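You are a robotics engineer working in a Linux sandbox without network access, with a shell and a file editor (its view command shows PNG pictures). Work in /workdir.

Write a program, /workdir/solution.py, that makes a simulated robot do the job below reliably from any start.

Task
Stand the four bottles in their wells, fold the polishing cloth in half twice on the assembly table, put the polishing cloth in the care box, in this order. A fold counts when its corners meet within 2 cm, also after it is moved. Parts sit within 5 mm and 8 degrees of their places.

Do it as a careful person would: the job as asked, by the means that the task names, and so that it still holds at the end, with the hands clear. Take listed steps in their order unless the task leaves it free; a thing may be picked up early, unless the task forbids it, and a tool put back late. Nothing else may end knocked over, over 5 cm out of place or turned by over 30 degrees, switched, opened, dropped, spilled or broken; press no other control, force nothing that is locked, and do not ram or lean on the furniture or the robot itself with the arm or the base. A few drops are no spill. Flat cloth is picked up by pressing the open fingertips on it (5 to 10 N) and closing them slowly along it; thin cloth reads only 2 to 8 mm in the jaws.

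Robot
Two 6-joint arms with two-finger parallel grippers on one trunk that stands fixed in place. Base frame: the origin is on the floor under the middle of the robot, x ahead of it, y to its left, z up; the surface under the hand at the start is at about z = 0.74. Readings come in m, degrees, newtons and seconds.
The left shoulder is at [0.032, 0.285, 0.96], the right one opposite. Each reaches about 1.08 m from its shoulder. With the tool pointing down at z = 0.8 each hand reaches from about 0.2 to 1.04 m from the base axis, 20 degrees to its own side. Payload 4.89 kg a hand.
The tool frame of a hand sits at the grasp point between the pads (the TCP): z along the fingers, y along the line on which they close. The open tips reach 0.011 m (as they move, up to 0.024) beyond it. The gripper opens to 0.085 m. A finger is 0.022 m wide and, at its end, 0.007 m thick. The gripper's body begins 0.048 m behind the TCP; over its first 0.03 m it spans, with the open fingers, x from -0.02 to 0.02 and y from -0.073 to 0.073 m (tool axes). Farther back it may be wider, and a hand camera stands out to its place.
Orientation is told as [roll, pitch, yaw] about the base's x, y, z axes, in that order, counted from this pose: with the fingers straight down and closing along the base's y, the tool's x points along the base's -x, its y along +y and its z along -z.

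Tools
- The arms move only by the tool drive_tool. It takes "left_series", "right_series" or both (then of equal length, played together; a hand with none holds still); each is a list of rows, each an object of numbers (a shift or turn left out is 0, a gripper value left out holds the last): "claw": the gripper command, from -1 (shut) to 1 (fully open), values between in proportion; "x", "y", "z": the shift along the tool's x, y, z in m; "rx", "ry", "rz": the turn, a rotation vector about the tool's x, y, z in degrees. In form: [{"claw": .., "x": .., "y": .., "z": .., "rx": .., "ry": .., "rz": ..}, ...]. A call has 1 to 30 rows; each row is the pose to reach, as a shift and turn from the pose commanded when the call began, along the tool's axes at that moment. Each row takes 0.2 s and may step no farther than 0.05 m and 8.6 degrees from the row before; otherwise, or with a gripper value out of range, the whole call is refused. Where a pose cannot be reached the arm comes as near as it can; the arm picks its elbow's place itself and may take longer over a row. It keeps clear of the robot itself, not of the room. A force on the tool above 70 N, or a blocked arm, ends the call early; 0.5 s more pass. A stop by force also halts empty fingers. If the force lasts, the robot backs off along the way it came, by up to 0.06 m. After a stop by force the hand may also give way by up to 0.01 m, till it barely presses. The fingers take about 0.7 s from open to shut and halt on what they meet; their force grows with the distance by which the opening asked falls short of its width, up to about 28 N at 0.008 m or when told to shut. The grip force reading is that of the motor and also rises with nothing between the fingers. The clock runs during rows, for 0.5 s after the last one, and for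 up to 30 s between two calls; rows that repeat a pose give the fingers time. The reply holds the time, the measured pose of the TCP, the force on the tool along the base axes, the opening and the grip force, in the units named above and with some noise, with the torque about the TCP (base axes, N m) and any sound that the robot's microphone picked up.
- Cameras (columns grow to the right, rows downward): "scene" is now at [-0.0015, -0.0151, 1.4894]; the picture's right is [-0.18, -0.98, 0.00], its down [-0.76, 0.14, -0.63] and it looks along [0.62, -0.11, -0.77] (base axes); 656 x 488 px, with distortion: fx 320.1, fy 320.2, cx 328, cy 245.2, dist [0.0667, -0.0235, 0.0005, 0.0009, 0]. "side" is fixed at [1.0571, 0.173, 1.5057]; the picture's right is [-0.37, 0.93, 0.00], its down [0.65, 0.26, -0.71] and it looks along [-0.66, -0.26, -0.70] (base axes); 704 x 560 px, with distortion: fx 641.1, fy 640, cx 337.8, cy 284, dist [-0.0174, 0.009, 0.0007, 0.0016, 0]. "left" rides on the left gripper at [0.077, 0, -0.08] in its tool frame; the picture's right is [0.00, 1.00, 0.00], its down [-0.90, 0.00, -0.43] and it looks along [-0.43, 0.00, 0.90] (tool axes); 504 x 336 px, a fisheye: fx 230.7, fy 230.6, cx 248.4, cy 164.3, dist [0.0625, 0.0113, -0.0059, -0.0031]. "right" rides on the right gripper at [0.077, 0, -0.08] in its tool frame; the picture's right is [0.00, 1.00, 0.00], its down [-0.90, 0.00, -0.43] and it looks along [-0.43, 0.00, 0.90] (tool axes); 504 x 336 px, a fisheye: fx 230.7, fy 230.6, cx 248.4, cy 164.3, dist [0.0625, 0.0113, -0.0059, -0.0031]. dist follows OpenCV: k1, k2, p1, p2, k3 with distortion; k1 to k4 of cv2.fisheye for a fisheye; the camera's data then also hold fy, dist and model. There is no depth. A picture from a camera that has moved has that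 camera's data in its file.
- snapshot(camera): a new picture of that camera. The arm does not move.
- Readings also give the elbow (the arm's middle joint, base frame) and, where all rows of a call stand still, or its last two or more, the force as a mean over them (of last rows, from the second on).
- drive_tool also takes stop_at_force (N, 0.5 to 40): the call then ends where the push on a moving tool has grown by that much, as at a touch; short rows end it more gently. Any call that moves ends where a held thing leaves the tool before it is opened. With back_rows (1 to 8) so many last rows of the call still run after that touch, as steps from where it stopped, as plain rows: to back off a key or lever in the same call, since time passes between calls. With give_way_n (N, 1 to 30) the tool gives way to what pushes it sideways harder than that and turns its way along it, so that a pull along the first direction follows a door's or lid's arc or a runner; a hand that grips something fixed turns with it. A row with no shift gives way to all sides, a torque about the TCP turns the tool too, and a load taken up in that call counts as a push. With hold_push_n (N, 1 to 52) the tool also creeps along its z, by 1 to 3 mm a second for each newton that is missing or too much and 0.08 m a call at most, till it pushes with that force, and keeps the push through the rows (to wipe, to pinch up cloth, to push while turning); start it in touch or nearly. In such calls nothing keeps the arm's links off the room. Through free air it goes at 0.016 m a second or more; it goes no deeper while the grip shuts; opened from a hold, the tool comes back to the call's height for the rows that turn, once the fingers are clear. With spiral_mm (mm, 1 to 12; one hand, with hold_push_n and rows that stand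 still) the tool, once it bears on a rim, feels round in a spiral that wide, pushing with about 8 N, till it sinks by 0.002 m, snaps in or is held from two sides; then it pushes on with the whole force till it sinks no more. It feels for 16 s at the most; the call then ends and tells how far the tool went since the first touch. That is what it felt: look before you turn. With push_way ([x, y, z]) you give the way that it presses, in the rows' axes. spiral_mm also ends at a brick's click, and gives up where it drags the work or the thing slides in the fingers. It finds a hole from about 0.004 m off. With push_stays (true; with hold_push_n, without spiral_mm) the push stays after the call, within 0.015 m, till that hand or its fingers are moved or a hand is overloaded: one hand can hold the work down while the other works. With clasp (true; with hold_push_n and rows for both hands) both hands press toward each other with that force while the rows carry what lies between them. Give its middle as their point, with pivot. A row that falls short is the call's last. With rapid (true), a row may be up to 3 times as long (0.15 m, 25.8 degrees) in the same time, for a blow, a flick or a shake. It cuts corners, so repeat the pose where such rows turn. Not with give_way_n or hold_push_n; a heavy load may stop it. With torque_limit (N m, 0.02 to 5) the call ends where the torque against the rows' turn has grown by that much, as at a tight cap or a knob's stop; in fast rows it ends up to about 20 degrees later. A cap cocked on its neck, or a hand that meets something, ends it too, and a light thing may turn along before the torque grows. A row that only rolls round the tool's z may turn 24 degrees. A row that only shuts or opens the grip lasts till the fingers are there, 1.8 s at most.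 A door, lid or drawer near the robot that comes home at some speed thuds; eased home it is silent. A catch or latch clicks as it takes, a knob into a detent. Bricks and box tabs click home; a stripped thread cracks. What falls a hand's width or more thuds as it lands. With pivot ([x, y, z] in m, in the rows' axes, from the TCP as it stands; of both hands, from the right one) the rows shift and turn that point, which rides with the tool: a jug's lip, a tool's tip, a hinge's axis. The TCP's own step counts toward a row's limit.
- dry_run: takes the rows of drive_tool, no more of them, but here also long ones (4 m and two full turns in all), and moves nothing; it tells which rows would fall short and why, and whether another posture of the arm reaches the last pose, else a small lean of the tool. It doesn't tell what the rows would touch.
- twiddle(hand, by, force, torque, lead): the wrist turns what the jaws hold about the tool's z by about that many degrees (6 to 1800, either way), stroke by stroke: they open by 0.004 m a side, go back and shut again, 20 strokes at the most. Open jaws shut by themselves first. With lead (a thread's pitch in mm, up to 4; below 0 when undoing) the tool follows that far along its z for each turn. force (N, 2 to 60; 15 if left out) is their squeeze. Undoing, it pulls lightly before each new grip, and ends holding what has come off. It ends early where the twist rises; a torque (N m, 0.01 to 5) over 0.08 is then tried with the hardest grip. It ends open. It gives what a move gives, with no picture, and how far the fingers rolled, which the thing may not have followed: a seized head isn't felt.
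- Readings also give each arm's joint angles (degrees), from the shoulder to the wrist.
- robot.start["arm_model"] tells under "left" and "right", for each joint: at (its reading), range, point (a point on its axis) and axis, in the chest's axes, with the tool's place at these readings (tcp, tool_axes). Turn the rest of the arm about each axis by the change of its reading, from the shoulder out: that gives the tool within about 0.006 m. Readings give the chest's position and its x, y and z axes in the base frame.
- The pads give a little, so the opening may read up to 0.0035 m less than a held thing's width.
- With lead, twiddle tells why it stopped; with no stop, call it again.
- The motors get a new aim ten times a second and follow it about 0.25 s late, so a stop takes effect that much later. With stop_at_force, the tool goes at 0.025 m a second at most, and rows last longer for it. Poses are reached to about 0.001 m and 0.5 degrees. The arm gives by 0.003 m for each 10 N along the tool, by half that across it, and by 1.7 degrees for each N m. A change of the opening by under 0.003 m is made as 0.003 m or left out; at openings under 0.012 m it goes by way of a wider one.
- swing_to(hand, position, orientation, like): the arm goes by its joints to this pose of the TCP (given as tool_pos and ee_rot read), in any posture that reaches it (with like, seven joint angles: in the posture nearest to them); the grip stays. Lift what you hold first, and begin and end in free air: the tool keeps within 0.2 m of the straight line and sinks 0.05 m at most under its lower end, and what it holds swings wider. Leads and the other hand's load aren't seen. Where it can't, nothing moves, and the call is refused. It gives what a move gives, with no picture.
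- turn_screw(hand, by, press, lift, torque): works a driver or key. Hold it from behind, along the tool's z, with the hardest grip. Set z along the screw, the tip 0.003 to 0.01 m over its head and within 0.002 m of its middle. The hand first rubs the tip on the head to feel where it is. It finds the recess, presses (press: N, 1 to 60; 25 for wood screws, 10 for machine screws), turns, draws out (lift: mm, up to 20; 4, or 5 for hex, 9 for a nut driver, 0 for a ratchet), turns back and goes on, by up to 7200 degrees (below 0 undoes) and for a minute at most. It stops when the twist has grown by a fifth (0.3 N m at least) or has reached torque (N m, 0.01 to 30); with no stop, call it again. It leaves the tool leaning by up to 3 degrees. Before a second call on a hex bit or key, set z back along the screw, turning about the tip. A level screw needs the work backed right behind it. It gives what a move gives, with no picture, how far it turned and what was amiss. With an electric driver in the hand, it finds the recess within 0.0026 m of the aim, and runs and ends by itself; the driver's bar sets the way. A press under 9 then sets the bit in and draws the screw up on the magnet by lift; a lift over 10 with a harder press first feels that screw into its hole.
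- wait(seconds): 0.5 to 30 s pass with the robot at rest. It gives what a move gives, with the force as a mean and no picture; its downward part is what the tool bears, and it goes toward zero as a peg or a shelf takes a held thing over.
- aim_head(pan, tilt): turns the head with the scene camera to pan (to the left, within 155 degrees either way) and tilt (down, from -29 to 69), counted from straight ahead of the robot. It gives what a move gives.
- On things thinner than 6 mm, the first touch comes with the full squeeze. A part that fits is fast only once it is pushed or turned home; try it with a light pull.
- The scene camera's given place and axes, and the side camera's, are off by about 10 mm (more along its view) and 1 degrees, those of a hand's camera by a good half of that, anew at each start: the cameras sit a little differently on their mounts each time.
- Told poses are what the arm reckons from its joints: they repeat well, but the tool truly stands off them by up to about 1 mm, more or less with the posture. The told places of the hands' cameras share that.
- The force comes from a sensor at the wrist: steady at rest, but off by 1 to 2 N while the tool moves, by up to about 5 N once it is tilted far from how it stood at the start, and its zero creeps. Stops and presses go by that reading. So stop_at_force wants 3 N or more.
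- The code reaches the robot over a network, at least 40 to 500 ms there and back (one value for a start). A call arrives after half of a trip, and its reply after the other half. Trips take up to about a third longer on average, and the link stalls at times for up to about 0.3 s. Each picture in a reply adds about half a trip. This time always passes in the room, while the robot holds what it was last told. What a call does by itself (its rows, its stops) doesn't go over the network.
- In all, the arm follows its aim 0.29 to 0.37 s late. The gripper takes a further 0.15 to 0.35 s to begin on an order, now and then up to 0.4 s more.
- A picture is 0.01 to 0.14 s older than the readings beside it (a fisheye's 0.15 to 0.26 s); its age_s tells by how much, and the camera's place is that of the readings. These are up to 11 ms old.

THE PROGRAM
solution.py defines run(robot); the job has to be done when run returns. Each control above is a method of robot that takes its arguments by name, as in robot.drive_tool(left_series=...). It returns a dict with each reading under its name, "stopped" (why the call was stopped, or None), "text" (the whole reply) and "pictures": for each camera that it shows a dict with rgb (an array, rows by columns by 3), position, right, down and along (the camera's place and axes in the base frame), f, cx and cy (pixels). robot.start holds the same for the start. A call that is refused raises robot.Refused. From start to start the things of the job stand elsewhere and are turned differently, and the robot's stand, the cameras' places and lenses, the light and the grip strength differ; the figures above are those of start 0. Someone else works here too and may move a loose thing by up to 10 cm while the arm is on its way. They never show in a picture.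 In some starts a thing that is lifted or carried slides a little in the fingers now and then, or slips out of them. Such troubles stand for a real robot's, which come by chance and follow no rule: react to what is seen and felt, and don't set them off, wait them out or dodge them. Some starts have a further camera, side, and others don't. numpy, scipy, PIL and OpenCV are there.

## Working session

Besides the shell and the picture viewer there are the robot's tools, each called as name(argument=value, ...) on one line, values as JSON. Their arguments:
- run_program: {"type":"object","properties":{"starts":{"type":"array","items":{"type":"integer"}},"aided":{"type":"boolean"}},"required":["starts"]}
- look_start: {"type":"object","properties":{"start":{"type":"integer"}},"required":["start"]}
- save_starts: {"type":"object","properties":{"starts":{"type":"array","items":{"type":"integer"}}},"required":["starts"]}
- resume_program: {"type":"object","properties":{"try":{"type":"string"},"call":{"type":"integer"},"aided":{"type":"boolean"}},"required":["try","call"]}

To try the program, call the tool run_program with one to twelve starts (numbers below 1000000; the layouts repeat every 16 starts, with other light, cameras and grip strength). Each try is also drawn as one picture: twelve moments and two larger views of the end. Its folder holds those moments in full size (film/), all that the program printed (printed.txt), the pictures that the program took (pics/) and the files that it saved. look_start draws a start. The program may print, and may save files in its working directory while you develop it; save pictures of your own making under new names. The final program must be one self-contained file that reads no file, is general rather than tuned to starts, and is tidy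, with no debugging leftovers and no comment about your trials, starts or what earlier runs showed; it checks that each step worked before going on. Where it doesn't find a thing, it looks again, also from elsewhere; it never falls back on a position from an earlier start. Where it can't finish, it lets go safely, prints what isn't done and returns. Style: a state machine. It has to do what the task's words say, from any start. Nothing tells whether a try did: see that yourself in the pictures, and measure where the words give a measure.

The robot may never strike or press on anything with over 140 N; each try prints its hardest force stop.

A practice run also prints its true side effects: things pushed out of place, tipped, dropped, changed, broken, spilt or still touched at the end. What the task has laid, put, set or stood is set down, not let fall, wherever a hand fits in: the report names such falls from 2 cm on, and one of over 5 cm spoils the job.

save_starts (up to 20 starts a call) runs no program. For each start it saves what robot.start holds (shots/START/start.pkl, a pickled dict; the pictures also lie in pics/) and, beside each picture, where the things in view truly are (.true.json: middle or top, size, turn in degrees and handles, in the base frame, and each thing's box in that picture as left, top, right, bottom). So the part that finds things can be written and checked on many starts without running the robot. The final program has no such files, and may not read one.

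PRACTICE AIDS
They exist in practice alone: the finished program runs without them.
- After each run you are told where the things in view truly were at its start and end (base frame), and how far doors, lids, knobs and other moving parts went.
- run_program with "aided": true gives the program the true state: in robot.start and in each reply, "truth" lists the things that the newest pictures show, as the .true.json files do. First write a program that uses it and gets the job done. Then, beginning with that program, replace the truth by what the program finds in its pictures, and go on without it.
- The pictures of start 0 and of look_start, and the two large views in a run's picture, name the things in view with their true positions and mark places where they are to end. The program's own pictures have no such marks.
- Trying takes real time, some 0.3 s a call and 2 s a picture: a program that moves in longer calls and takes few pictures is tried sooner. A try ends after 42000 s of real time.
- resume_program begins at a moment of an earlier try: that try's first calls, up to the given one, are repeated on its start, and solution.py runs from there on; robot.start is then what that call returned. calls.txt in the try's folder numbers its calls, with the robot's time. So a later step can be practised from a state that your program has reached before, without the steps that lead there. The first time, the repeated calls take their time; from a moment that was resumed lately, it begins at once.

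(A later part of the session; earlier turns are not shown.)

```bash
cd /workdir; ls; ls src dev runs; wc -l src/*.py; cat dev/build.sh; cat src/00* src/10_geometry.py
```

```text
dev
pics
runs
shots
solution.py
src
start0
view
dev:
base.py
build.sh
data.py
exp1.py
exp10.py
exp11.py
exp12.py
exp2.py
exp3.py
exp4.py
exp5.py
exp6.py
exp7.py
exp8.py
exp9.py
fingerba.py
hooks.py
mont.py
t_bottles.py
t_held.py
t_plan.py
t_room.py
wellba.py

runs:
002_start0
003_start0
003_start2
004_start0
005_start0
006_start0
007_start0
008_start0
009_start0
010_start0
011_start0
012_start0
013_start17
013_start19
013_start20
013_start21
013_start22
013_start23
013_start26
013_start27
013_start28
013_start29
013_start30
013_start31
014_start0
014_start1

src:
10_geometry.py
20_gripper.py
30_shot.py
40_bottles.py
50_box.py
60_motion.py
70_plan.py
80_job.py
99_run.py
  156 src/10_geometry.py
  117 src/20_gripper.py
   71 src/30_shot.py
  353 src/40_bottles.py
  182 src/50_box.py
  159 src/60_motion.py
  166 src/70_plan.py
  267 src/80_job.py
   26 src/99_run.py
 1497 total
#!/bin/bash
# usage: build.sh [extra files appended]
cd /workdir; for f in src/*.py; do cat $f; echo; echo; done | python3 -c "import sys; sys.stdout.write(sys.stdin.read().rstrip()+'\n')" > solution.py
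for f in "$@"; do cat $f >> solution.py; done
python3 -B -c "import solution"; wc -l solution.py
import functools
import math

import cv2
import numpy as np
from scipy import ndimage
from scipy.optimize import least_squares
from scipy.spatial.transform import Rotation

TABLE = 0.74
UP = np.array([0.0, 0.0, 1.0])
TOOL_DOWN = np.diag([-1.0, 1.0, -1.0])
OPEN = 0.085


# ---------------------------------------------------------------- geometry

def unit(v):
    v = np.asarray(v, float)
    return v / max(np.linalg.norm(v), 1e-12)


def at(xy, z):
    return np.array([xy[0], xy[1], z], float)


def heading(degrees):
    return np.array([math.cos(math.radians(degrees)), math.sin(math.radians(degrees)), 0.0])


def bearing(v):
    return math.degrees(math.atan2(v[1], v[0]))


def wrap(degrees):
    return (degrees + 180.0) % 360.0 - 180.0


def turn(axis, degrees):
    return Rotation.from_rotvec(unit(axis) * math.radians(degrees)).as_matrix()


def turn_onto(a, b):
    """The least turn that takes the direction a to the direction b."""
    return turn(np.cross(a, b) + 1e-12, angle(a, b))


def angle(a, b):
    return math.degrees(math.acos(np.clip(unit(a) @ unit(b), -1.0, 1.0)))


def angle_between_frames(a, b):
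    return math.degrees(Rotation.from_matrix(a.T @ b).magnitude())


def rpy(roll=0.0, pitch=0.0, yaw=0.0):
    return Rotation.from_euler("xyz", [roll, pitch, yaw], degrees=True).as_matrix() @ TOOL_DOWN


def to_rpy(frame):
    return Rotation.from_matrix(frame @ TOOL_DOWN).as_euler("xyz", degrees=True)


def frame_about(z):
    """Right-handed axes, as columns, whose third one is z."""
    z = unit(z)
    x = unit(np.cross([0.0, 1.0, 0.0] if abs(z[1]) < 0.8 else [1.0, 0.0, 0.0], z))
    return np.column_stack([x, np.cross(z, x), z])


def tip_reach(width):
    """How far the fingertips reach beyond the TCP at this opening."""
    return math.sqrt(0.057 ** 2 - (width / 2 - 0.006) ** 2) - 0.033


def sample(image, uv, outside=0.0):
    uv = np.asarray(uv, np.float32)
    flat = uv.reshape(-1, 2)
    rows = -(-len(flat) // 1024)
    grid = np.zeros((rows * 1024, 2), np.float32)
    grid[:len(flat)] = flat
    out = cv2.remap(image, grid.reshape(rows, 1024, 2), None, cv2.INTER_LINEAR,
                    borderValue=(outside,) * 4)
    return out.reshape((rows * 1024,) + image.shape[2:])[:len(flat)].reshape(uv.shape[:-1] + image.shape[2:])


class Lens:
    """A placed camera: where points fall in its picture, and the rays of its pixels."""

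    def __init__(self, picture, fix=None):
        u, _, vt = np.linalg.svd(np.column_stack([picture["right"], picture["down"], picture["along"]]))
        self.told_axes, self.told_place = u @ vt, np.array(picture["position"], float)
        self.focal = np.array([picture["f"], picture.get("fy", picture["f"])])
        self.centre = np.array([picture["cx"], picture["cy"]])
        self.dist = np.array(picture.get("dist", np.zeros(5)), float)
        self.fisheye = picture.get("model") == "fisheye"
        self.size = picture["rgb"].shape[1::-1]
        self.correct(np.zeros(6) if fix is None else fix)

    def correct(self, fix):
        """Apply a mount error: a shift (m) and a turn (rad) in the camera's own axes."""
        self.place = self.told_place + self.told_axes @ fix[:3]
        self.axes = self.told_axes @ Rotation.from_rotvec(fix[3:]).as_matrix()

    def _bend(self, theta):
        k, t2 = self.dist, theta * theta
        return theta * (1 + t2 * (k[0] + t2 * (k[1] + t2 * (k[2] + t2 * k[3]))))

    def project(self, points):
        c = (np.asarray(points, float) - self.place) @ self.axes
        off = np.maximum(np.hypot(c[..., 0], c[..., 1]), 1e-9)
        theta = np.arctan2(off, c[..., 2])
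        limit = 1.35 if self.fisheye else 1.05
        if self.fisheye:
            radius = self._bend(np.minimum(theta, limit))
        else:
            r, k = np.tan(np.minimum(theta, limit)), self.dist
            radius = r * (1 + r * r * (k[0] + r * r * (k[1] + r * r * k[4])))
        radius = np.where(theta > limit, radius + 10 * (theta - limit) + 1, radius)
        return c[..., :2] * (radius / off)[..., None] * self.focal + self.centre

    def rays(self, uv):
        xy = (np.asarray(uv, float) - self.centre) / self.focal
        radius = np.maximum(np.hypot(xy[..., 0], xy[..., 1]), 1e-9)
        grid = np.linspace(0, 1.35 if self.fisheye else 1.05, 400)
        if self.fisheye:
            table = self._bend(grid)
        else:
            r, k = np.tan(grid), self.dist
            table = np.maximum.accumulate(r * (1 + r * r * (k[0] + r * r * (k[1] + r * r * k[4]))))
        theta = np.interp(radius, table, grid)
        c = np.concatenate([xy * (np.sin(theta) / radius)[..., None], np.cos(theta)[..., None]], -1)
        return c @ self.axes.T

    def on_level(self, uv, z):
        d = self.rays(uv)
        return self.place + d * ((z - self.place[2]) / np.minimum(d[..., 2], -0.02))[..., None]


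class Grid:
    """A level map: rows run along the base's x, columns along its y."""

    def __init__(self, centre, half, cell):
        half = np.broadcast_to(half, 2)
        self.origin, self.cell = np.asarray(centre[:2], float) - half, cell
        self.shape = tuple(int(round(2 * h / cell)) + 1 for h in half)

    def points(self, z):
        i, j = np.indices(self.shape)
        return np.stack([self.origin[0] + i * self.cell, self.origin[1] + j * self.cell, np.full(self.shape, z)], -1)

    def xy(self, uv):
        return self.origin + np.asarray(uv, float)[..., ::-1] * self.cell

    def uv(self, xy):
        return ((np.asarray(xy, float)[..., :2] - self.origin) / self.cell)[..., ::-1]cat: 'src/00*': No such file or directory
```

```bash
cd /workdir; cat src/20_gripper.py src/30_shot.py
```

```text
# ---------------------------------------------------------------- the gripper and its camera

# Edges of one half of the open gripper's outline as its own camera sees it (tool frame, mm).
OUTLINE = np.array([
    [[10.6, 48.0, 9.3], [10.6, 43.5, 9.0]], [[9.0, 42.35, 10.7], [-9.0, 42.4, 10.4]],
    [[-10.3, 42.6, 7.0], [-10.25, 42.6, -22.0]], [[12.9, 70.1, -68.4], [12.7, 73.3, -43.8]],
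    [[7.85, 65.1, -32.5], [8.1, 60.0, -30.85]], [[11.15, 13.8, -48.25], [11.15, 7.8, -48.25]],
    [[11.1, 6.2, -48.65], [11.0, 0.8, -50.05]]]) / 1000
CAMERA_AT = np.array([0.0768, 0.0, -0.0806])
CAMERA_AXES = np.array([[0.0, -0.9025, -0.4307], [1.0, 0.0, 0.0], [0.0, -0.4307, 0.9025]])
MIRROR = np.array([1.0, -1.0, 1.0])


def in_tool_frame(picture):
    """The same picture, with its camera placed in the tool's own frame."""
    return dict(picture, position=CAMERA_AT, right=CAMERA_AXES[:, 0], down=CAMERA_AXES[:, 1],
                along=CAMERA_AXES[:, 2])


def calibrate_mount(picture):
    """The mount error of a hand camera, from the outline of its open fingers; None if that isn't seen."""
    lens = Lens(in_tool_frame(picture))
    red = picture["rgb"][..., 0].astype(np.float32)
    share = np.linspace(0, 1, 10)[None, :, None]
    half = (OUTLINE[:, :1] * (1 - share) + OUTLINE[:, 1:] * share).reshape(-1, 3)
    along = np.repeat(OUTLINE[:, 1] - OUTLINE[:, 0], 10, axis=0)
    points, along = np.vstack([half, half * MIRROR]), np.vstack([along, -along * MIRROR])

    def outward():
        uv = lens.project(points)
        t = lens.project(points + 0.01 * along) - uv
        return uv, t[:, ::-1] * [-1, 1] / np.linalg.norm(t, axis=1)[:, None]

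    uv, normal = outward()
    steps = np.arange(-0.018, 0.0181, 0.001)
    shifts = np.stack(np.meshgrid(steps, steps, steps[::2]), -1).reshape(-1, 3)
    moved = lens.project(points[None] - (shifts @ lens.axes.T)[:, None])
    soft = cv2.GaussianBlur(red, (0, 0), 1.5)
    contrast = sample(soft, moved + 3 * normal, np.nan) - sample(soft, moved - 3 * normal, np.nan)
    fix = np.r_[shifts[np.nan_to_num(np.clip(contrast, -40, 60)).sum(1).argmax()], 0, 0, 0]
    spread = np.array([0.009] * 3 + [0.018] * 3)
    for span in (5, 3, 2):
        lens.correct(fix)
        uv, normal = outward()
        offset, strength = find_edges(red, uv, normal, span)
        good = strength > 2
        edge = uv + offset[:, None] * normal

        def misfit(x):
            lens.correct(x)
            return np.r_[((lens.project(points) - edge) * normal).sum(1)[good], x / spread]

        fit = least_squares(misfit, fix, loss="soft_l1", f_scale=0.4, x_scale=0.001)
        fix = fit.x
    return fix if good.sum() > 55 and np.median(np.abs(fit.fun)) < 0.35 else None


def find_edges(image, uv, normal, span):
    """Where, within span pixels along each normal, the image rises most steeply, and how steeply."""
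    offsets = np.arange(-span - 1, span + 1.01, 0.25)
    profile = sample(image, uv[:, None] + offsets[None, :, None] * normal[:, None], np.nan)
    slope = ndimage.gaussian_filter1d(profile, 3, order=1, mode="nearest")
    whole = np.isfinite(slope).all(1)
    slope = np.nan_to_num(slope)
    best, rows = slope.argmax(1), np.arange(len(uv))
    inner = np.clip(best, 2, len(offsets) - 3)
    a, b, c = slope[rows, inner - 1], slope[rows, inner], slope[rows, inner + 1]
    fine = np.clip(0.5 * (a - c) / np.minimum(a - 2 * b + c, -1e-9), -1, 1)
    return offsets[inner] + 0.25 * fine, np.where(whole & (best == inner), b, 0.0)


def block(x, y, z, step=1.0):
    """Points on the faces of a box that spans the ranges x, y and z."""
    lines = [np.linspace(a, b, max(2, int(math.ceil(abs(b - a) / step)) + 1)) for a, b in (x, y, z)]
    grid = np.stack(np.meshgrid(*lines, indexing="ij"), -1)
    face = np.ones(grid.shape[:3], bool)
    face[1:-1, 1:-1, 1:-1] = False
    return grid[face]


def drum(radius, z, step=1.0, count=16):
    """Points on a cylinder about the z axis."""
    ring = radius * np.array([heading(a) for a in np.arange(count) * 360 / count])
    levels = np.linspace(z[0], z[1], max(2, int(math.ceil(abs(z[1] - z[0]) / step)) + 1))
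    return np.vstack([ring + level * UP for level in levels])


def finger_parts(width, step=1.0):
    """The convex parts of both fingers at this opening, as points in the tool frame."""
    h, e = width / 2, tip_reach(width)
    knuckle = block((-0.0195, 0.0195), (h + 0.001, h + 0.013), (e - 0.052, e - 0.039), step)
    outer = block((-0.0135, 0.0135), (h + 0.019, h + 0.032), (e - 0.057, e - 0.043), step)
    hinge = block((-0.0195, 0.0195), (0.007, 0.019), (-0.09, -0.08), step)
    elbow = block((-0.0135, 0.0135), (0.055, 0.069), (-0.098, -0.086), step)
    pad = block((-0.011, 0.011), (h, h + 0.0072), (e - 0.0375, e), step)
    back = np.vstack([block((-0.007, 0.007), (h, h + 0.011), (e - 0.012, e - 0.007), step),
                      block((-0.008, 0.008), (h, h + 0.016), (e - 0.045, e - 0.036), step)])
    parts = [pad, back, np.vstack([knuckle, outer])]
    for a, b in ((knuckle, hinge), (outer, elbow)):
        parts.append(np.vstack([a, b, (a + b.mean(0) - a.mean(0)) * 0.5 + a * 0.5]))
    return parts + [part * MIRROR for part in parts]


def palm_parts(step=1.0):
    return [block((-0.013, 0.013), (-0.015, 0.015), (-0.06, -0.048), step),
            block((-0.02, 0.02), (-0.03, 0.03), (-0.08, -0.056), step),
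            block((-0.032, 0.032), (-0.032, 0.032), (-0.1, -0.078), step)]


def gripper_mask(picture, fix, width):
    """The pixels of a hand camera's picture that its own gripper may cover."""
    lens = Lens(in_tool_frame(picture), fix)
    mask = np.zeros(picture["rgb"].shape[:2], np.uint8)
    for part in finger_parts(width) + palm_parts():
        uv = np.clip(lens.project(part), -500, 1500)
        cv2.fillConvexPoly(mask, cv2.convexHull(np.round(uv).astype(np.int32)), 1)
    return cv2.dilate(mask, np.ones((5, 5), np.uint8)) > 0
# ---------------------------------------------------------------- pictures and colours

def ramp(value, low, high):
    return np.clip((value - low) / (high - low), 0.0, 1.0)


def chroma(rgb):
    """Red and blue against green, as logarithms, and the brightness."""
    soft = cv2.GaussianBlur(rgb.astype(np.float32), (0, 0), 0.7) + 4
    return np.log(soft[..., 0] / soft[..., 1]), np.log(soft[..., 2] / soft[..., 1]), soft[..., 1]


def wood_tint(picture):
    """The commonest colour of the bright middle of a picture that looks down on the table."""
    red, blue, light = chroma(picture["rgb"])
    rows, cols = light.shape
    middle = (slice(rows // 5, rows), slice(cols // 8, -cols // 8))
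    bright = light[middle] > np.percentile(light[middle], 55)
    values = np.stack([red[middle][bright], blue[middle][bright]], -1)
    tint = np.median(values, 0)
    for _ in range(5):
        tint = values[np.linalg.norm(values - tint, axis=1) < 0.06].mean(0)
    return tint


class Shot:
    """A hand camera's picture, sorted by colour; colours count from that of the table's wood."""

    def __init__(self, picture, fix, tint, width):
        self.lens = Lens(picture, fix)
        self.rgb = picture["rgb"].astype(np.float32)
        red, blue, light = chroma(picture["rgb"])
        self.red, self.blue = red - np.float32(tint[0]), blue - np.float32(tint[1])
        rows, cols = np.indices(light.shape)
        off_axis = np.hypot(cols - self.lens.centre[0], rows - self.lens.centre[1]) / self.lens.focal[0]
        self.known = (~gripper_mask(picture, fix, width) & (off_axis < 1.12)).astype(np.float32)
        woody = (np.hypot(self.red - 0.03, self.blue + 0.02) < 0.1) & (self.known > 0)
        self.light = light / np.float32(np.percentile(light[woody], 88) if woody.sum() > 2000 else 160.0)
        self._maps = {}

    def colour(self, name):
        """How much each pixel looks like the named material, from 0 to 1."""
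        if name not in self._maps:
            r, b, light = self.red, self.blue, self.light
            neutral = ramp(b, 0.07, 0.19) * ramp(r, -0.5, -0.36) * ramp(r + b, 0.3, 0.2)
            self._maps[name] = {
                "white": lambda: neutral * ramp(light, 0.38, 0.56),
                "grey": lambda: neutral * ramp(light, 0.28, 0.44) * ramp(light, 1.45, 1.25),
                "black": lambda: ramp(b, 0.04, 0.16) * ramp(r, -0.5, -0.36) * ramp(r + b, 0.42, 0.28)
                * ramp(light, 0.62, 0.42),
                "teal": lambda: ramp(r, -0.26, -0.46) * ramp(b, 0.04, 0.16),
                "orange": lambda: ramp(r - b, 0.25, 0.45) * ramp(r, 0.04, 0.12),
                "green": lambda: ramp(r, -0.14, -0.38) * ramp(b, 0.12, 0.02),
                "slate": lambda: ramp(b, 0.12, 0.26) * ramp(r, -0.46, -0.34) * ramp(r, 0.0, -0.08)
                * ramp(light, 0.8, 0.6),
                "card": lambda: ramp(r - b, 0.06, 0.13) * ramp(r - b, 0.42, 0.3),
                "brown": lambda: ramp(np.abs(r - b - 0.06), 0.26, 0.2) * ramp(np.abs(r + b - 0.03), 0.17, 0.12),
                "wood": lambda: ramp(np.abs(r - b), 0.16, 0.11) * ramp(b, 0.12, 0.07)
                * ramp(np.abs(cv2.GaussianBlur(r + b, (0, 0), 2) + 0.02), 0.085, 0.055),
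            }[name]().astype(np.float32)
        return self._maps[name]


def level_map(shots, name, grid, z, bottles=()):
    """The named colour on a level plane, averaged over the shots, and where any of them sees that plane."""
    points, value, seen = grid.points(z), 0.0, 0.0
    for shot in shots:
        known = shot.known * ~silhouette_mask(shot.lens, bottles)
        layers = sample(np.dstack([shot.colour(name) * known, known]), shot.lens.project(points))
        value, seen = value + layers[..., 0], seen + layers[..., 1]
    return (value / np.maximum(seen, 1e-3)).astype(np.float32), seen > 0.5
```

```bash
cd /workdir; cat src/40_bottles.py
```

```text
# ---------------------------------------------------------------- finding bottles

CAP_RADIUS, CAP_HEIGHT, SHOULDER = 0.012, 0.014, 0.010


class Kind:
    def __init__(self, name, colour, diameter, height):
        self.name, self.colour, self.radius, self.height = name, colour, diameter / 2, height
        r, neck = self.radius, height - CAP_HEIGHT
        profile = [(r - 0.001, 0.0), (r, 0.0015), (r, neck - SHOULDER),
                   (r - 0.25 * (r - CAP_RADIUS), neck - 0.55 * SHOULDER), (CAP_RADIUS, neck)]
        self.body = np.vstack([drum(radius, (z, z), count=28)[:28] for radius, z in profile])
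        self.cap = drum(CAP_RADIUS, (neck, height), count=20)


KINDS = [Kind("cleaner", "white", 0.0502, 0.124), Kind("sealer", "teal", 0.0412, 0.109),
         Kind("polish", "orange", 0.0342, 0.094), Kind("filler", "grey", 0.0282, 0.082)]


class Bottle:
    """A bottle's pose: the middle of its foot, and its axis from there toward the cap."""

    def __init__(self, kind, foot, axis, match=0.0):
        self.kind, self.foot, self.axis, self.match = kind, np.array(foot, float), unit(axis), match

    def along(self, distance):
        return self.foot + self.axis * distance

    @property
    def middle(self):
        return self.along(self.kind.height / 2)

    @property
    def tilt(self):
        return angle(self.axis, UP)

    def place(self, points):
        return self.foot + points @ frame_about(self.axis).T

    def moved(self, rotation, shift):
        return Bottle(self.kind, rotation @ self.foot + shift, rotation @ self.axis, self.match)

    def distance(self, points):
        """Signed distance from the bottle's surface."""
        offset = points - self.foot
        z = offset @ self.axis
        r = np.linalg.norm(offset - z[..., None] * self.axis, axis=-1)
        neck, top = self.kind.height - CAP_HEIGHT, self.kind.height
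        return np.minimum(corner_distance(r - self.kind.radius, np.abs(z - neck / 2) - neck / 2),
                          corner_distance(r - CAP_RADIUS, np.abs(z - top / 2) - top / 2))


def corner_distance(*beyond):
    beyond = np.stack(beyond, -1)
    return np.linalg.norm(np.maximum(beyond, 0), axis=-1) + np.minimum(beyond.max(-1), 0)


def silhouette_mask(lens, bottles, grow=2):
    mask = np.zeros(lens.size[::-1], np.uint8)
    for bottle in bottles:
        for part in (bottle.kind.body, bottle.kind.cap):
            uv = np.clip(lens.project(bottle.place(part)), -2000, 2000)
            cv2.fillConvexPoly(mask, cv2.convexHull(np.round(uv).astype(np.int32)), 1)
    return cv2.dilate(mask, np.ones((2 * grow + 1,) * 2, np.uint8)) > 0


class Evidence:
    """What each pixel of a shot says for (+) or against (-) its being the body or the cap of a kind."""

    def __init__(self, shot, kind, others=()):
        own, black, green = shot.colour(kind.colour), shot.colour("black"), shot.colour("green")
        self.lens, self.rgb = shot.lens, shot.rgb
        self.known = shot.known * ~silhouette_mask(shot.lens, others)
        self.own = own * self.known
        self.body = (2 * own - 1 + (1 - own) * (1.0 * black + 0.7 * green)) * self.known
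        self.cap = (2 * black - 1 + (1 - black) * green) * self.known


class Patch:
    """An undistorted cut-out of the evidence, in which sums over outlines are quick to take."""

    def __init__(self, evidence, target, radius):
        self.place = evidence.lens.place
        self.axes = frame_about(target - self.place)
        half = min(radius / np.linalg.norm(target - self.place), 1.5)
        self.half = int(min(1.3 * evidence.lens.focal[0] * half, 200))
        self.focal = self.half / half
        v, u = (np.indices((2 * self.half + 1,) * 2) - self.half) / self.focal
        uv = evidence.lens.project(self.place + np.stack([u, v, np.ones_like(u)], -1) @ self.axes.T)
        layers = sample(np.dstack([evidence.body, evidence.cap, evidence.known, evidence.own]), uv)
        self.sums = (np.cumsum(layers, axis=1) - layers / 2).astype(np.float32)
        self.pixel = (evidence.lens.focal[0] / self.focal) ** 2

    def outline(self, points):
        c = (points - self.place) @ self.axes
        uv = c[:, :2] / np.maximum(c[:, 2:], 0.01) * self.focal + self.half
        return cv2.convexHull(uv.astype(np.float32))[:, 0]

    def within(self, outline):
        """The sums of the four layers over a convex outline, by Green's theorem."""
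        if outline is None or len(outline) < 3:
            return np.zeros(4)
        ring = np.vstack([outline, outline[:1]])
        run = np.r_[0, np.cumsum(np.hypot(*np.diff(ring, axis=0).T))]
        marks = np.linspace(0, run[-1], 241)
        u, v = np.interp(marks, run, ring[:, 0]), np.interp(marks, run, ring[:, 1])
        mid = np.stack([u[1:] + u[:-1], v[1:] + v[:-1]], -1)[None].astype(np.float32) / 2
        values = cv2.remap(self.sums, mid, None, cv2.INTER_LINEAR, borderMode=cv2.BORDER_REPLICATE)[0]
        sense = np.sign(u[:-1] @ np.diff(v) - v[:-1] @ np.diff(u))
        return sense * self.pixel * (np.diff(v) @ values)

    def score(self, bottle):
        """The evidence for this pose, and the number of seen pixels that it covers."""
        body, cap = self.outline(bottle.place(bottle.kind.body)), self.outline(bottle.place(bottle.kind.cap))
        both = cv2.intersectConvexConvex(body, cap)[1]
        b, c, o = self.within(body), self.within(cap), self.within(None if both is None else both[:, 0])
        cap_in_front = (self.place - bottle.along(bottle.kind.height - CAP_HEIGHT)) @ bottle.axis > 0
        return b[0] + c[1] - o[0 if cap_in_front else 1], b[2] + c[2] - o[2]

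    def spill(self, bottle):
        """The bottle's own colour in a band around its body, and the seen size of that band."""
        centre = np.array([0, 0, bottle.kind.height / 2])
        wide = centre + (bottle.kind.body - centre) * [1.45, 1.45, 1.15]
        sums = self.within(self.outline(bottle.place(wide))) - self.within(self.outline(bottle.place(bottle.kind.body)))
        return sums[3], sums[2]


def climb(gain, steps, smallest):
    """Maximise gain by a pattern search from zero, with these first steps."""
    x, steps = np.zeros(len(steps)), np.array(steps, float)
    best, scale = gain(x), 1.0
    for _ in range(120):
        before = x.copy()
        for i in range(len(x)):
            for sign in (1, -1):
                trial = x.copy()
                trial[i] += sign * scale * steps[i]
                value = gain(trial)
                if value > best:
                    x, best = trial, value
                    break
        if np.array_equal(x, before):
            scale /= 2
            if scale < smallest:
                break
            continue
        while (value := gain(2 * x - before)) > best:
            before, x, best = x, 2 * x - before, value
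    return x


def varied(guess, shifts, turns, x):
    """The guess, shifted along the shifts and turned about the turns by the amounts x."""
    shifts, turns = np.reshape(shifts, (-1, 3)), np.reshape(turns, (-1, 3))
    axis = unit(guess.axis + np.cross(x[len(shifts):] @ turns, guess.axis))
    return Bottle(guess.kind, guess.middle + x[:len(shifts)] @ shifts - axis * guess.kind.height / 2, axis)


def rate_bottle(evidence, bottle, patches=None):
    """Set the bottle's match: near 1 where body and cap show as they should and nothing like them beside."""
    kind = bottle.kind
    patches = patches or [Patch(e, bottle.middle, kind.height / 2 + 0.03) for e in evidence]
    score, seen = np.sum([patch.score(bottle) for patch in patches], 0)
    spill, band = np.sum([patch.spill(bottle) for patch in patches], 0)
    _, cap, cap_seen, _ = np.sum([patch.within(patch.outline(bottle.place(kind.cap))) for patch in patches], 0)
    whole = min(2 * kind.radius * kind.height * (e.lens.focal[0] / np.linalg.norm(bottle.middle - e.lens.place)) ** 2
                for e in evidence)
    bottle.match = (score / max(seen, 0.45 * whole) - max(0.0, spill / max(band, 1.0) - 0.2)
                    + 0.4 * min(0.0, (cap + 10) / (cap_seen + 20)))
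    return bottle


def fit_bottle(evidence, guess, shifts, turns, smallest=0.2):
    """The pose near the guess that covers the most evidence, shifting and turning only as allowed."""
    patches = [Patch(e, guess.middle, guess.kind.height / 2 + 0.04) for e in evidence]

    def gain(x):
        bottle = varied(guess, shifts, turns, x)
        return sum(patch.score(bottle)[0] for patch in patches) - 1e4 * (x[:len(shifts)] ** 2).sum()

    x = climb(gain, [0.003] * len(shifts) + [0.06] * len(turns), smallest)
    return rate_bottle(evidence, varied(guess, shifts, turns, x), patches)


def contour(bottle, eye):
    """Points and normals, in the bottle's own axes, of the edges that an eye sees of it."""
    kind, frame = bottle.kind, frame_about(bottle.axis)
    eye = (eye - bottle.foot) @ frame
    neck = kind.height - CAP_HEIGHT
    points, normals = [], []
    sides = [(kind.radius, z) for z in np.linspace(0.004, neck - SHOULDER - 0.003, 22)]
    for r, z in sides + [(CAP_RADIUS, neck + 0.004), (CAP_RADIUS, neck + 0.007), (CAP_RADIUS, neck + 0.01)]:
        if np.hypot(*eye[:2]) > 1.2 * r:
            for sign in (1, -1):
                out = heading(bearing(eye) + sign * math.degrees(math.acos(r / np.hypot(*eye[:2]))))
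                points.append(r * out + z * UP)
                normals.append(out)
    for r, z, end in ((kind.radius - 0.0004, 0.0004, -1), (CAP_RADIUS - 0.0003, kind.height - 0.0003, 1),
                      (kind.radius, neck - SHOULDER, 0)):
        for a in range(0, 360, 10):
            out = heading(a)
            normal = unit(np.cross(np.cross(UP, out), r * out + z * UP - eye))
            normal *= np.sign(normal @ (out + end * UP))
            if normal @ out > 0 and (normal[2] * end > 0 if end else 0 < normal[2] < 0.35):
                points.append(r * out + z * UP)
                normals.append(normal)
    for a in range(-50, 51, 10):
        out = heading(bearing(eye) + a)
        if eye[2] > neck - 0.01 and np.hypot(*eye[:2]) > 0.04:
            normal = unit(np.cross(np.cross(UP, out), CAP_RADIUS * out + neck * UP - eye))
            points.append(CAP_RADIUS * out + neck * UP)
            normals.append(-normal * np.sign(normal[2]))
    if not points:
        return np.zeros((0, 3)), np.zeros((0, 3))
    points, normals = np.array(points), np.array(normals)
    toward = (eye - points) / np.linalg.norm(eye - points, axis=1)[:, None]
    sight = points[:, None] + toward[:, None] * np.arange(0.004, 0.06, 0.004)[None, :, None]
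    clear = Bottle(kind, np.zeros(3), UP).distance(sight).min(1) > -0.002
    return points[clear] @ frame.T, normals[clear] @ frame.T


def colour_edges(rgb, known, uv, normal, span):
    """Where, within span pixels along each normal, the colour changes most steeply, and how strongly."""
    offsets = np.arange(-span - 2, span + 2.01, 0.25)
    line = uv[:, None] + offsets[None, :, None] * normal[:, None]
    slope = np.linalg.norm(ndimage.gaussian_filter1d(sample(rgb, line), 3, axis=1, order=1), axis=2)
    slope = slope[:, 6:-6] * (1 - 0.3 * (offsets[6:-6] / span) ** 2)
    best, rows = slope.argmax(1), np.arange(len(uv))
    inner = np.clip(best, 1, slope.shape[1] - 2)
    a, b, c = slope[rows, inner - 1], slope[rows, inner], slope[rows, inner + 1]
    fine = np.clip(0.5 * (a - c) / np.minimum(a - 2 * b + c, -1e-9), -1, 1)
    whole = (sample(known, line).min(1) > 0.9) & (best == inner)
    return offsets[inner + 6] + 0.25 * fine, np.where(whole, b, 0.0)


def edge_marks(view, bottle, span):
    """The bottle's contour points, the edges found near them, the weighted normals there, and which are seen."""
    points, normals = contour(bottle, view.lens.place)
    if not len(points):
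        return points, np.zeros((0, 2)), np.zeros((0, 2)), np.zeros(0, bool)
    uv = view.lens.project(bottle.foot + points)
    out = view.lens.project(bottle.foot + points + 1e-4 * normals) - uv
    out /= np.maximum(np.linalg.norm(out, axis=1), 1e-9)[:, None]
    offset, strength = colour_edges(view.rgb, view.known, uv, out, span)
    rim = (np.abs(normals @ bottle.axis) > 0.3) & (sample(ndimage.minimum_filter(view.known, 9), uv) > 0.9)
    return points, uv + offset[:, None] * out, out * ramp(strength, 0.8, 3.0)[:, None], rim


def sharpen_bottle(views, guess, shifts, turns, spread=(0.004, 0.1)):
    """Move the guess, as allowed, till its contour lies on the edges in the pictures."""
    spread = np.array([spread[0]] * len(shifts) + [spread[1]] * len(turns))
    x = np.zeros(len(spread))
    for span in (3.0, 2.0, 1.5):
        bottle = varied(guess, shifts, turns, x)
        marks = [edge_marks(view, bottle, span) for view in views]

        def misfit(y):
            now = varied(guess, shifts, turns, y)
            swing = turn_onto(bottle.axis, now.axis)
            return np.concatenate([((view.lens.project(now.foot + points @ swing.T) - edge) * out).sum(1)
                                   for view, (points, edge, out, _) in zip(views, marks)] + [y / spread])

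        x = least_squares(misfit, x, loss="cauchy", f_scale=0.5, x_scale=spread, max_nfev=25).x
    return varied(guess, shifts, turns, x)


def rim_support(view, bottle):
    """The share of the bottle's seen rims that lie on edges, at the end where it is the lower."""
    points, edge, out, rim = edge_marks(view, bottle, 2.0)
    near = np.linalg.norm(view.lens.project(bottle.foot + points) - edge, axis=1) < 1.3
    on_edge, upper = near * np.linalg.norm(out, axis=1), points @ bottle.axis > bottle.kind.height / 2
    return min([on_edge[rim & end].mean() for end in (upper, ~upper) if (rim & end).sum() > 2], default=0.0)


def find_held(view, guess):
    """A held bottle's pose in the tool frame: near the guess or, if it has slid, wherever its rims show."""
    shifts, turns = np.eye(3)[[0, 2]], np.eye(3)[[1]]
    held = sharpen_bottle([view], guess, shifts, turns, (0.0003, 0.003))
    held.match = rim_support(view, held)
    if held.match > 0.7:
        return held
    points, normals = contour(guess, view.lens.place)
    rim = np.abs(normals @ guess.axis) > 0.3
    weight = np.where(rim, 1.0, 0.4)
    soft = cv2.GaussianBlur(view.rgb, (0, 0), 1.0)
    tries = []
    for degrees in range(-40, 41, 2):
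        swing = turn(turns[0], degrees)
        slides = np.array([swing @ (a * guess.axis + b * np.cross(turns[0], guess.axis))
                           for a in np.arange(-0.035, 0.0151, 0.001) for b in np.arange(-0.01, 0.0101, 0.002)])
        moved = (guess.foot + points) @ swing.T + slides[:, None]
        inner, outer = (view.lens.project(moved + side * normals @ swing.T) for side in (-0.0008, 0.0008))
        step = np.linalg.norm(sample(soft, outer) - sample(soft, inner), axis=2)
        seen = np.minimum(sample(view.known, outer), sample(view.known, inner))
        value = (seen * ramp(step, 4, 20) + 0.3 * (1 - seen)) @ weight / weight.sum()
        value -= 0.002 * abs(degrees) + 2 * np.linalg.norm(slides, axis=1)
        tries.append((value.max(), guess.moved(swing, slides[value.argmax()])))
    for _, bottle in sorted(tries, key=lambda t: -t[0])[:3]:
        bottle = sharpen_bottle([view], bottle, shifts, turns, (0.001, 0.01))
        bottle.match = rim_support(view, bottle)
        if bottle.match > max(0.6, held.match + 0.15):
            held = bottle
    return held


def settle_bottle(evidence, guess):
    """Refine a resting bottle: upright, level or, where that fits clearly better, at a slant."""
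    shifts = np.eye(3)[:2] if len(evidence) < 2 else np.eye(3)
    axis, turns = (UP, []) if guess.tilt < 45 else (unit(guess.axis * [1, 1, 0]), [UP])
    plain = Bottle(guess.kind, guess.middle - axis * guess.kind.height / 2, axis)
    plain = rate_bottle(evidence, sharpen_bottle(evidence, fit_bottle(evidence, plain, shifts, turns), shifts, turns))
    if len(evidence) < 2:
        return plain
    turns = frame_about(plain.axis).T[:2]
    start = plain if plain.match > 0.7 else fit_bottle(evidence, guess, shifts, turns)
    slanted = rate_bottle(evidence, sharpen_bottle(evidence, start, shifts, turns))
    return slanted if slanted.match > plain.match + 0.03 and angle(slanted.axis, plain.axis) > 4 else plain


def find_bottle(shots, kind, room):
    """Search the shots for the bottle of this kind, standing or lying anywhere on the table."""
    evidence = [Evidence(shot, kind, room.others(kind)) for shot in shots]
    grid = Grid((0.65, -0.1), (0.5, 0.75), 0.006)
    floor = room.support(grid.points(TABLE))
    r, h = kind.radius, kind.height
    hint = sum(sample(e.own, e.lens.project(grid.points(z))) for e in evidence for z in (TABLE + r, TABLE + h / 2))
    hint = ndimage.maximum_filter(ndimage.uniform_filter(hint, 3), 7) > 0.5
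    hint &= np.isfinite(floor) & (sum(np.linalg.norm(grid.points(TABLE) - e.lens.place, axis=-1) < 0.65
                                      for e in evidence) >= 2)
    if not hint.any():
        return None
    spots = grid.points(0.0)[hint] + floor[hint][:, None] * UP
    body = np.vstack([drum(0.8 * r, (0.004, h - 0.028), 0.02, 6), [[0, 0, 0.3 * h]]])
    cap = drum(0.006, (h - 0.009, h - 0.003), count=3)
    tries = []
    for axis in [UP] + [heading(a) for a in range(0, 360, 15)]:
        feet = spots if axis[2] else spots + r * UP - axis * h / 2
        frame, value = frame_about(axis), 0.0
        for e in evidence:
            value = value + sample(e.body, e.lens.project(feet[:, None] + body @ frame.T)).mean(1) \
                + 0.4 * sample(e.cap, e.lens.project(feet[:, None] + cap @ frame.T)).mean(1)
        if not axis[2]:
            value = np.where(room.box.distance(feet + axis * h / 2) > 0.3 * r, value, -np.inf)
        tries += [(value[i], Bottle(kind, feet[i], axis)) for i in np.argsort(-value)[:40] if value[i] > 0]
    starts = []
    for _, bottle in sorted(tries, key=lambda t: -t[0]):
        alike = [b for b in starts if (b.tilt < 45) == (bottle.tilt < 45)]
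        if len(alike) < 3 and all(np.linalg.norm(b.middle - bottle.middle) > 0.03 or angle(b.axis, bottle.axis) > 60
                                  for b in alike):
            starts.append(bottle)
    fits = [fit_bottle(evidence, b, np.eye(3)[:2], [UP] if b.tilt > 45 else [], 0.3) for b in starts]
    fits = [settle_bottle(evidence, b) for b in sorted(fits, key=lambda b: -b.match)[:2] if b.match > 0.2]
    return max((b for b in fits if b.match > 0.45 and room.can_rest(b)), key=lambda b: b.match, default=None)
```

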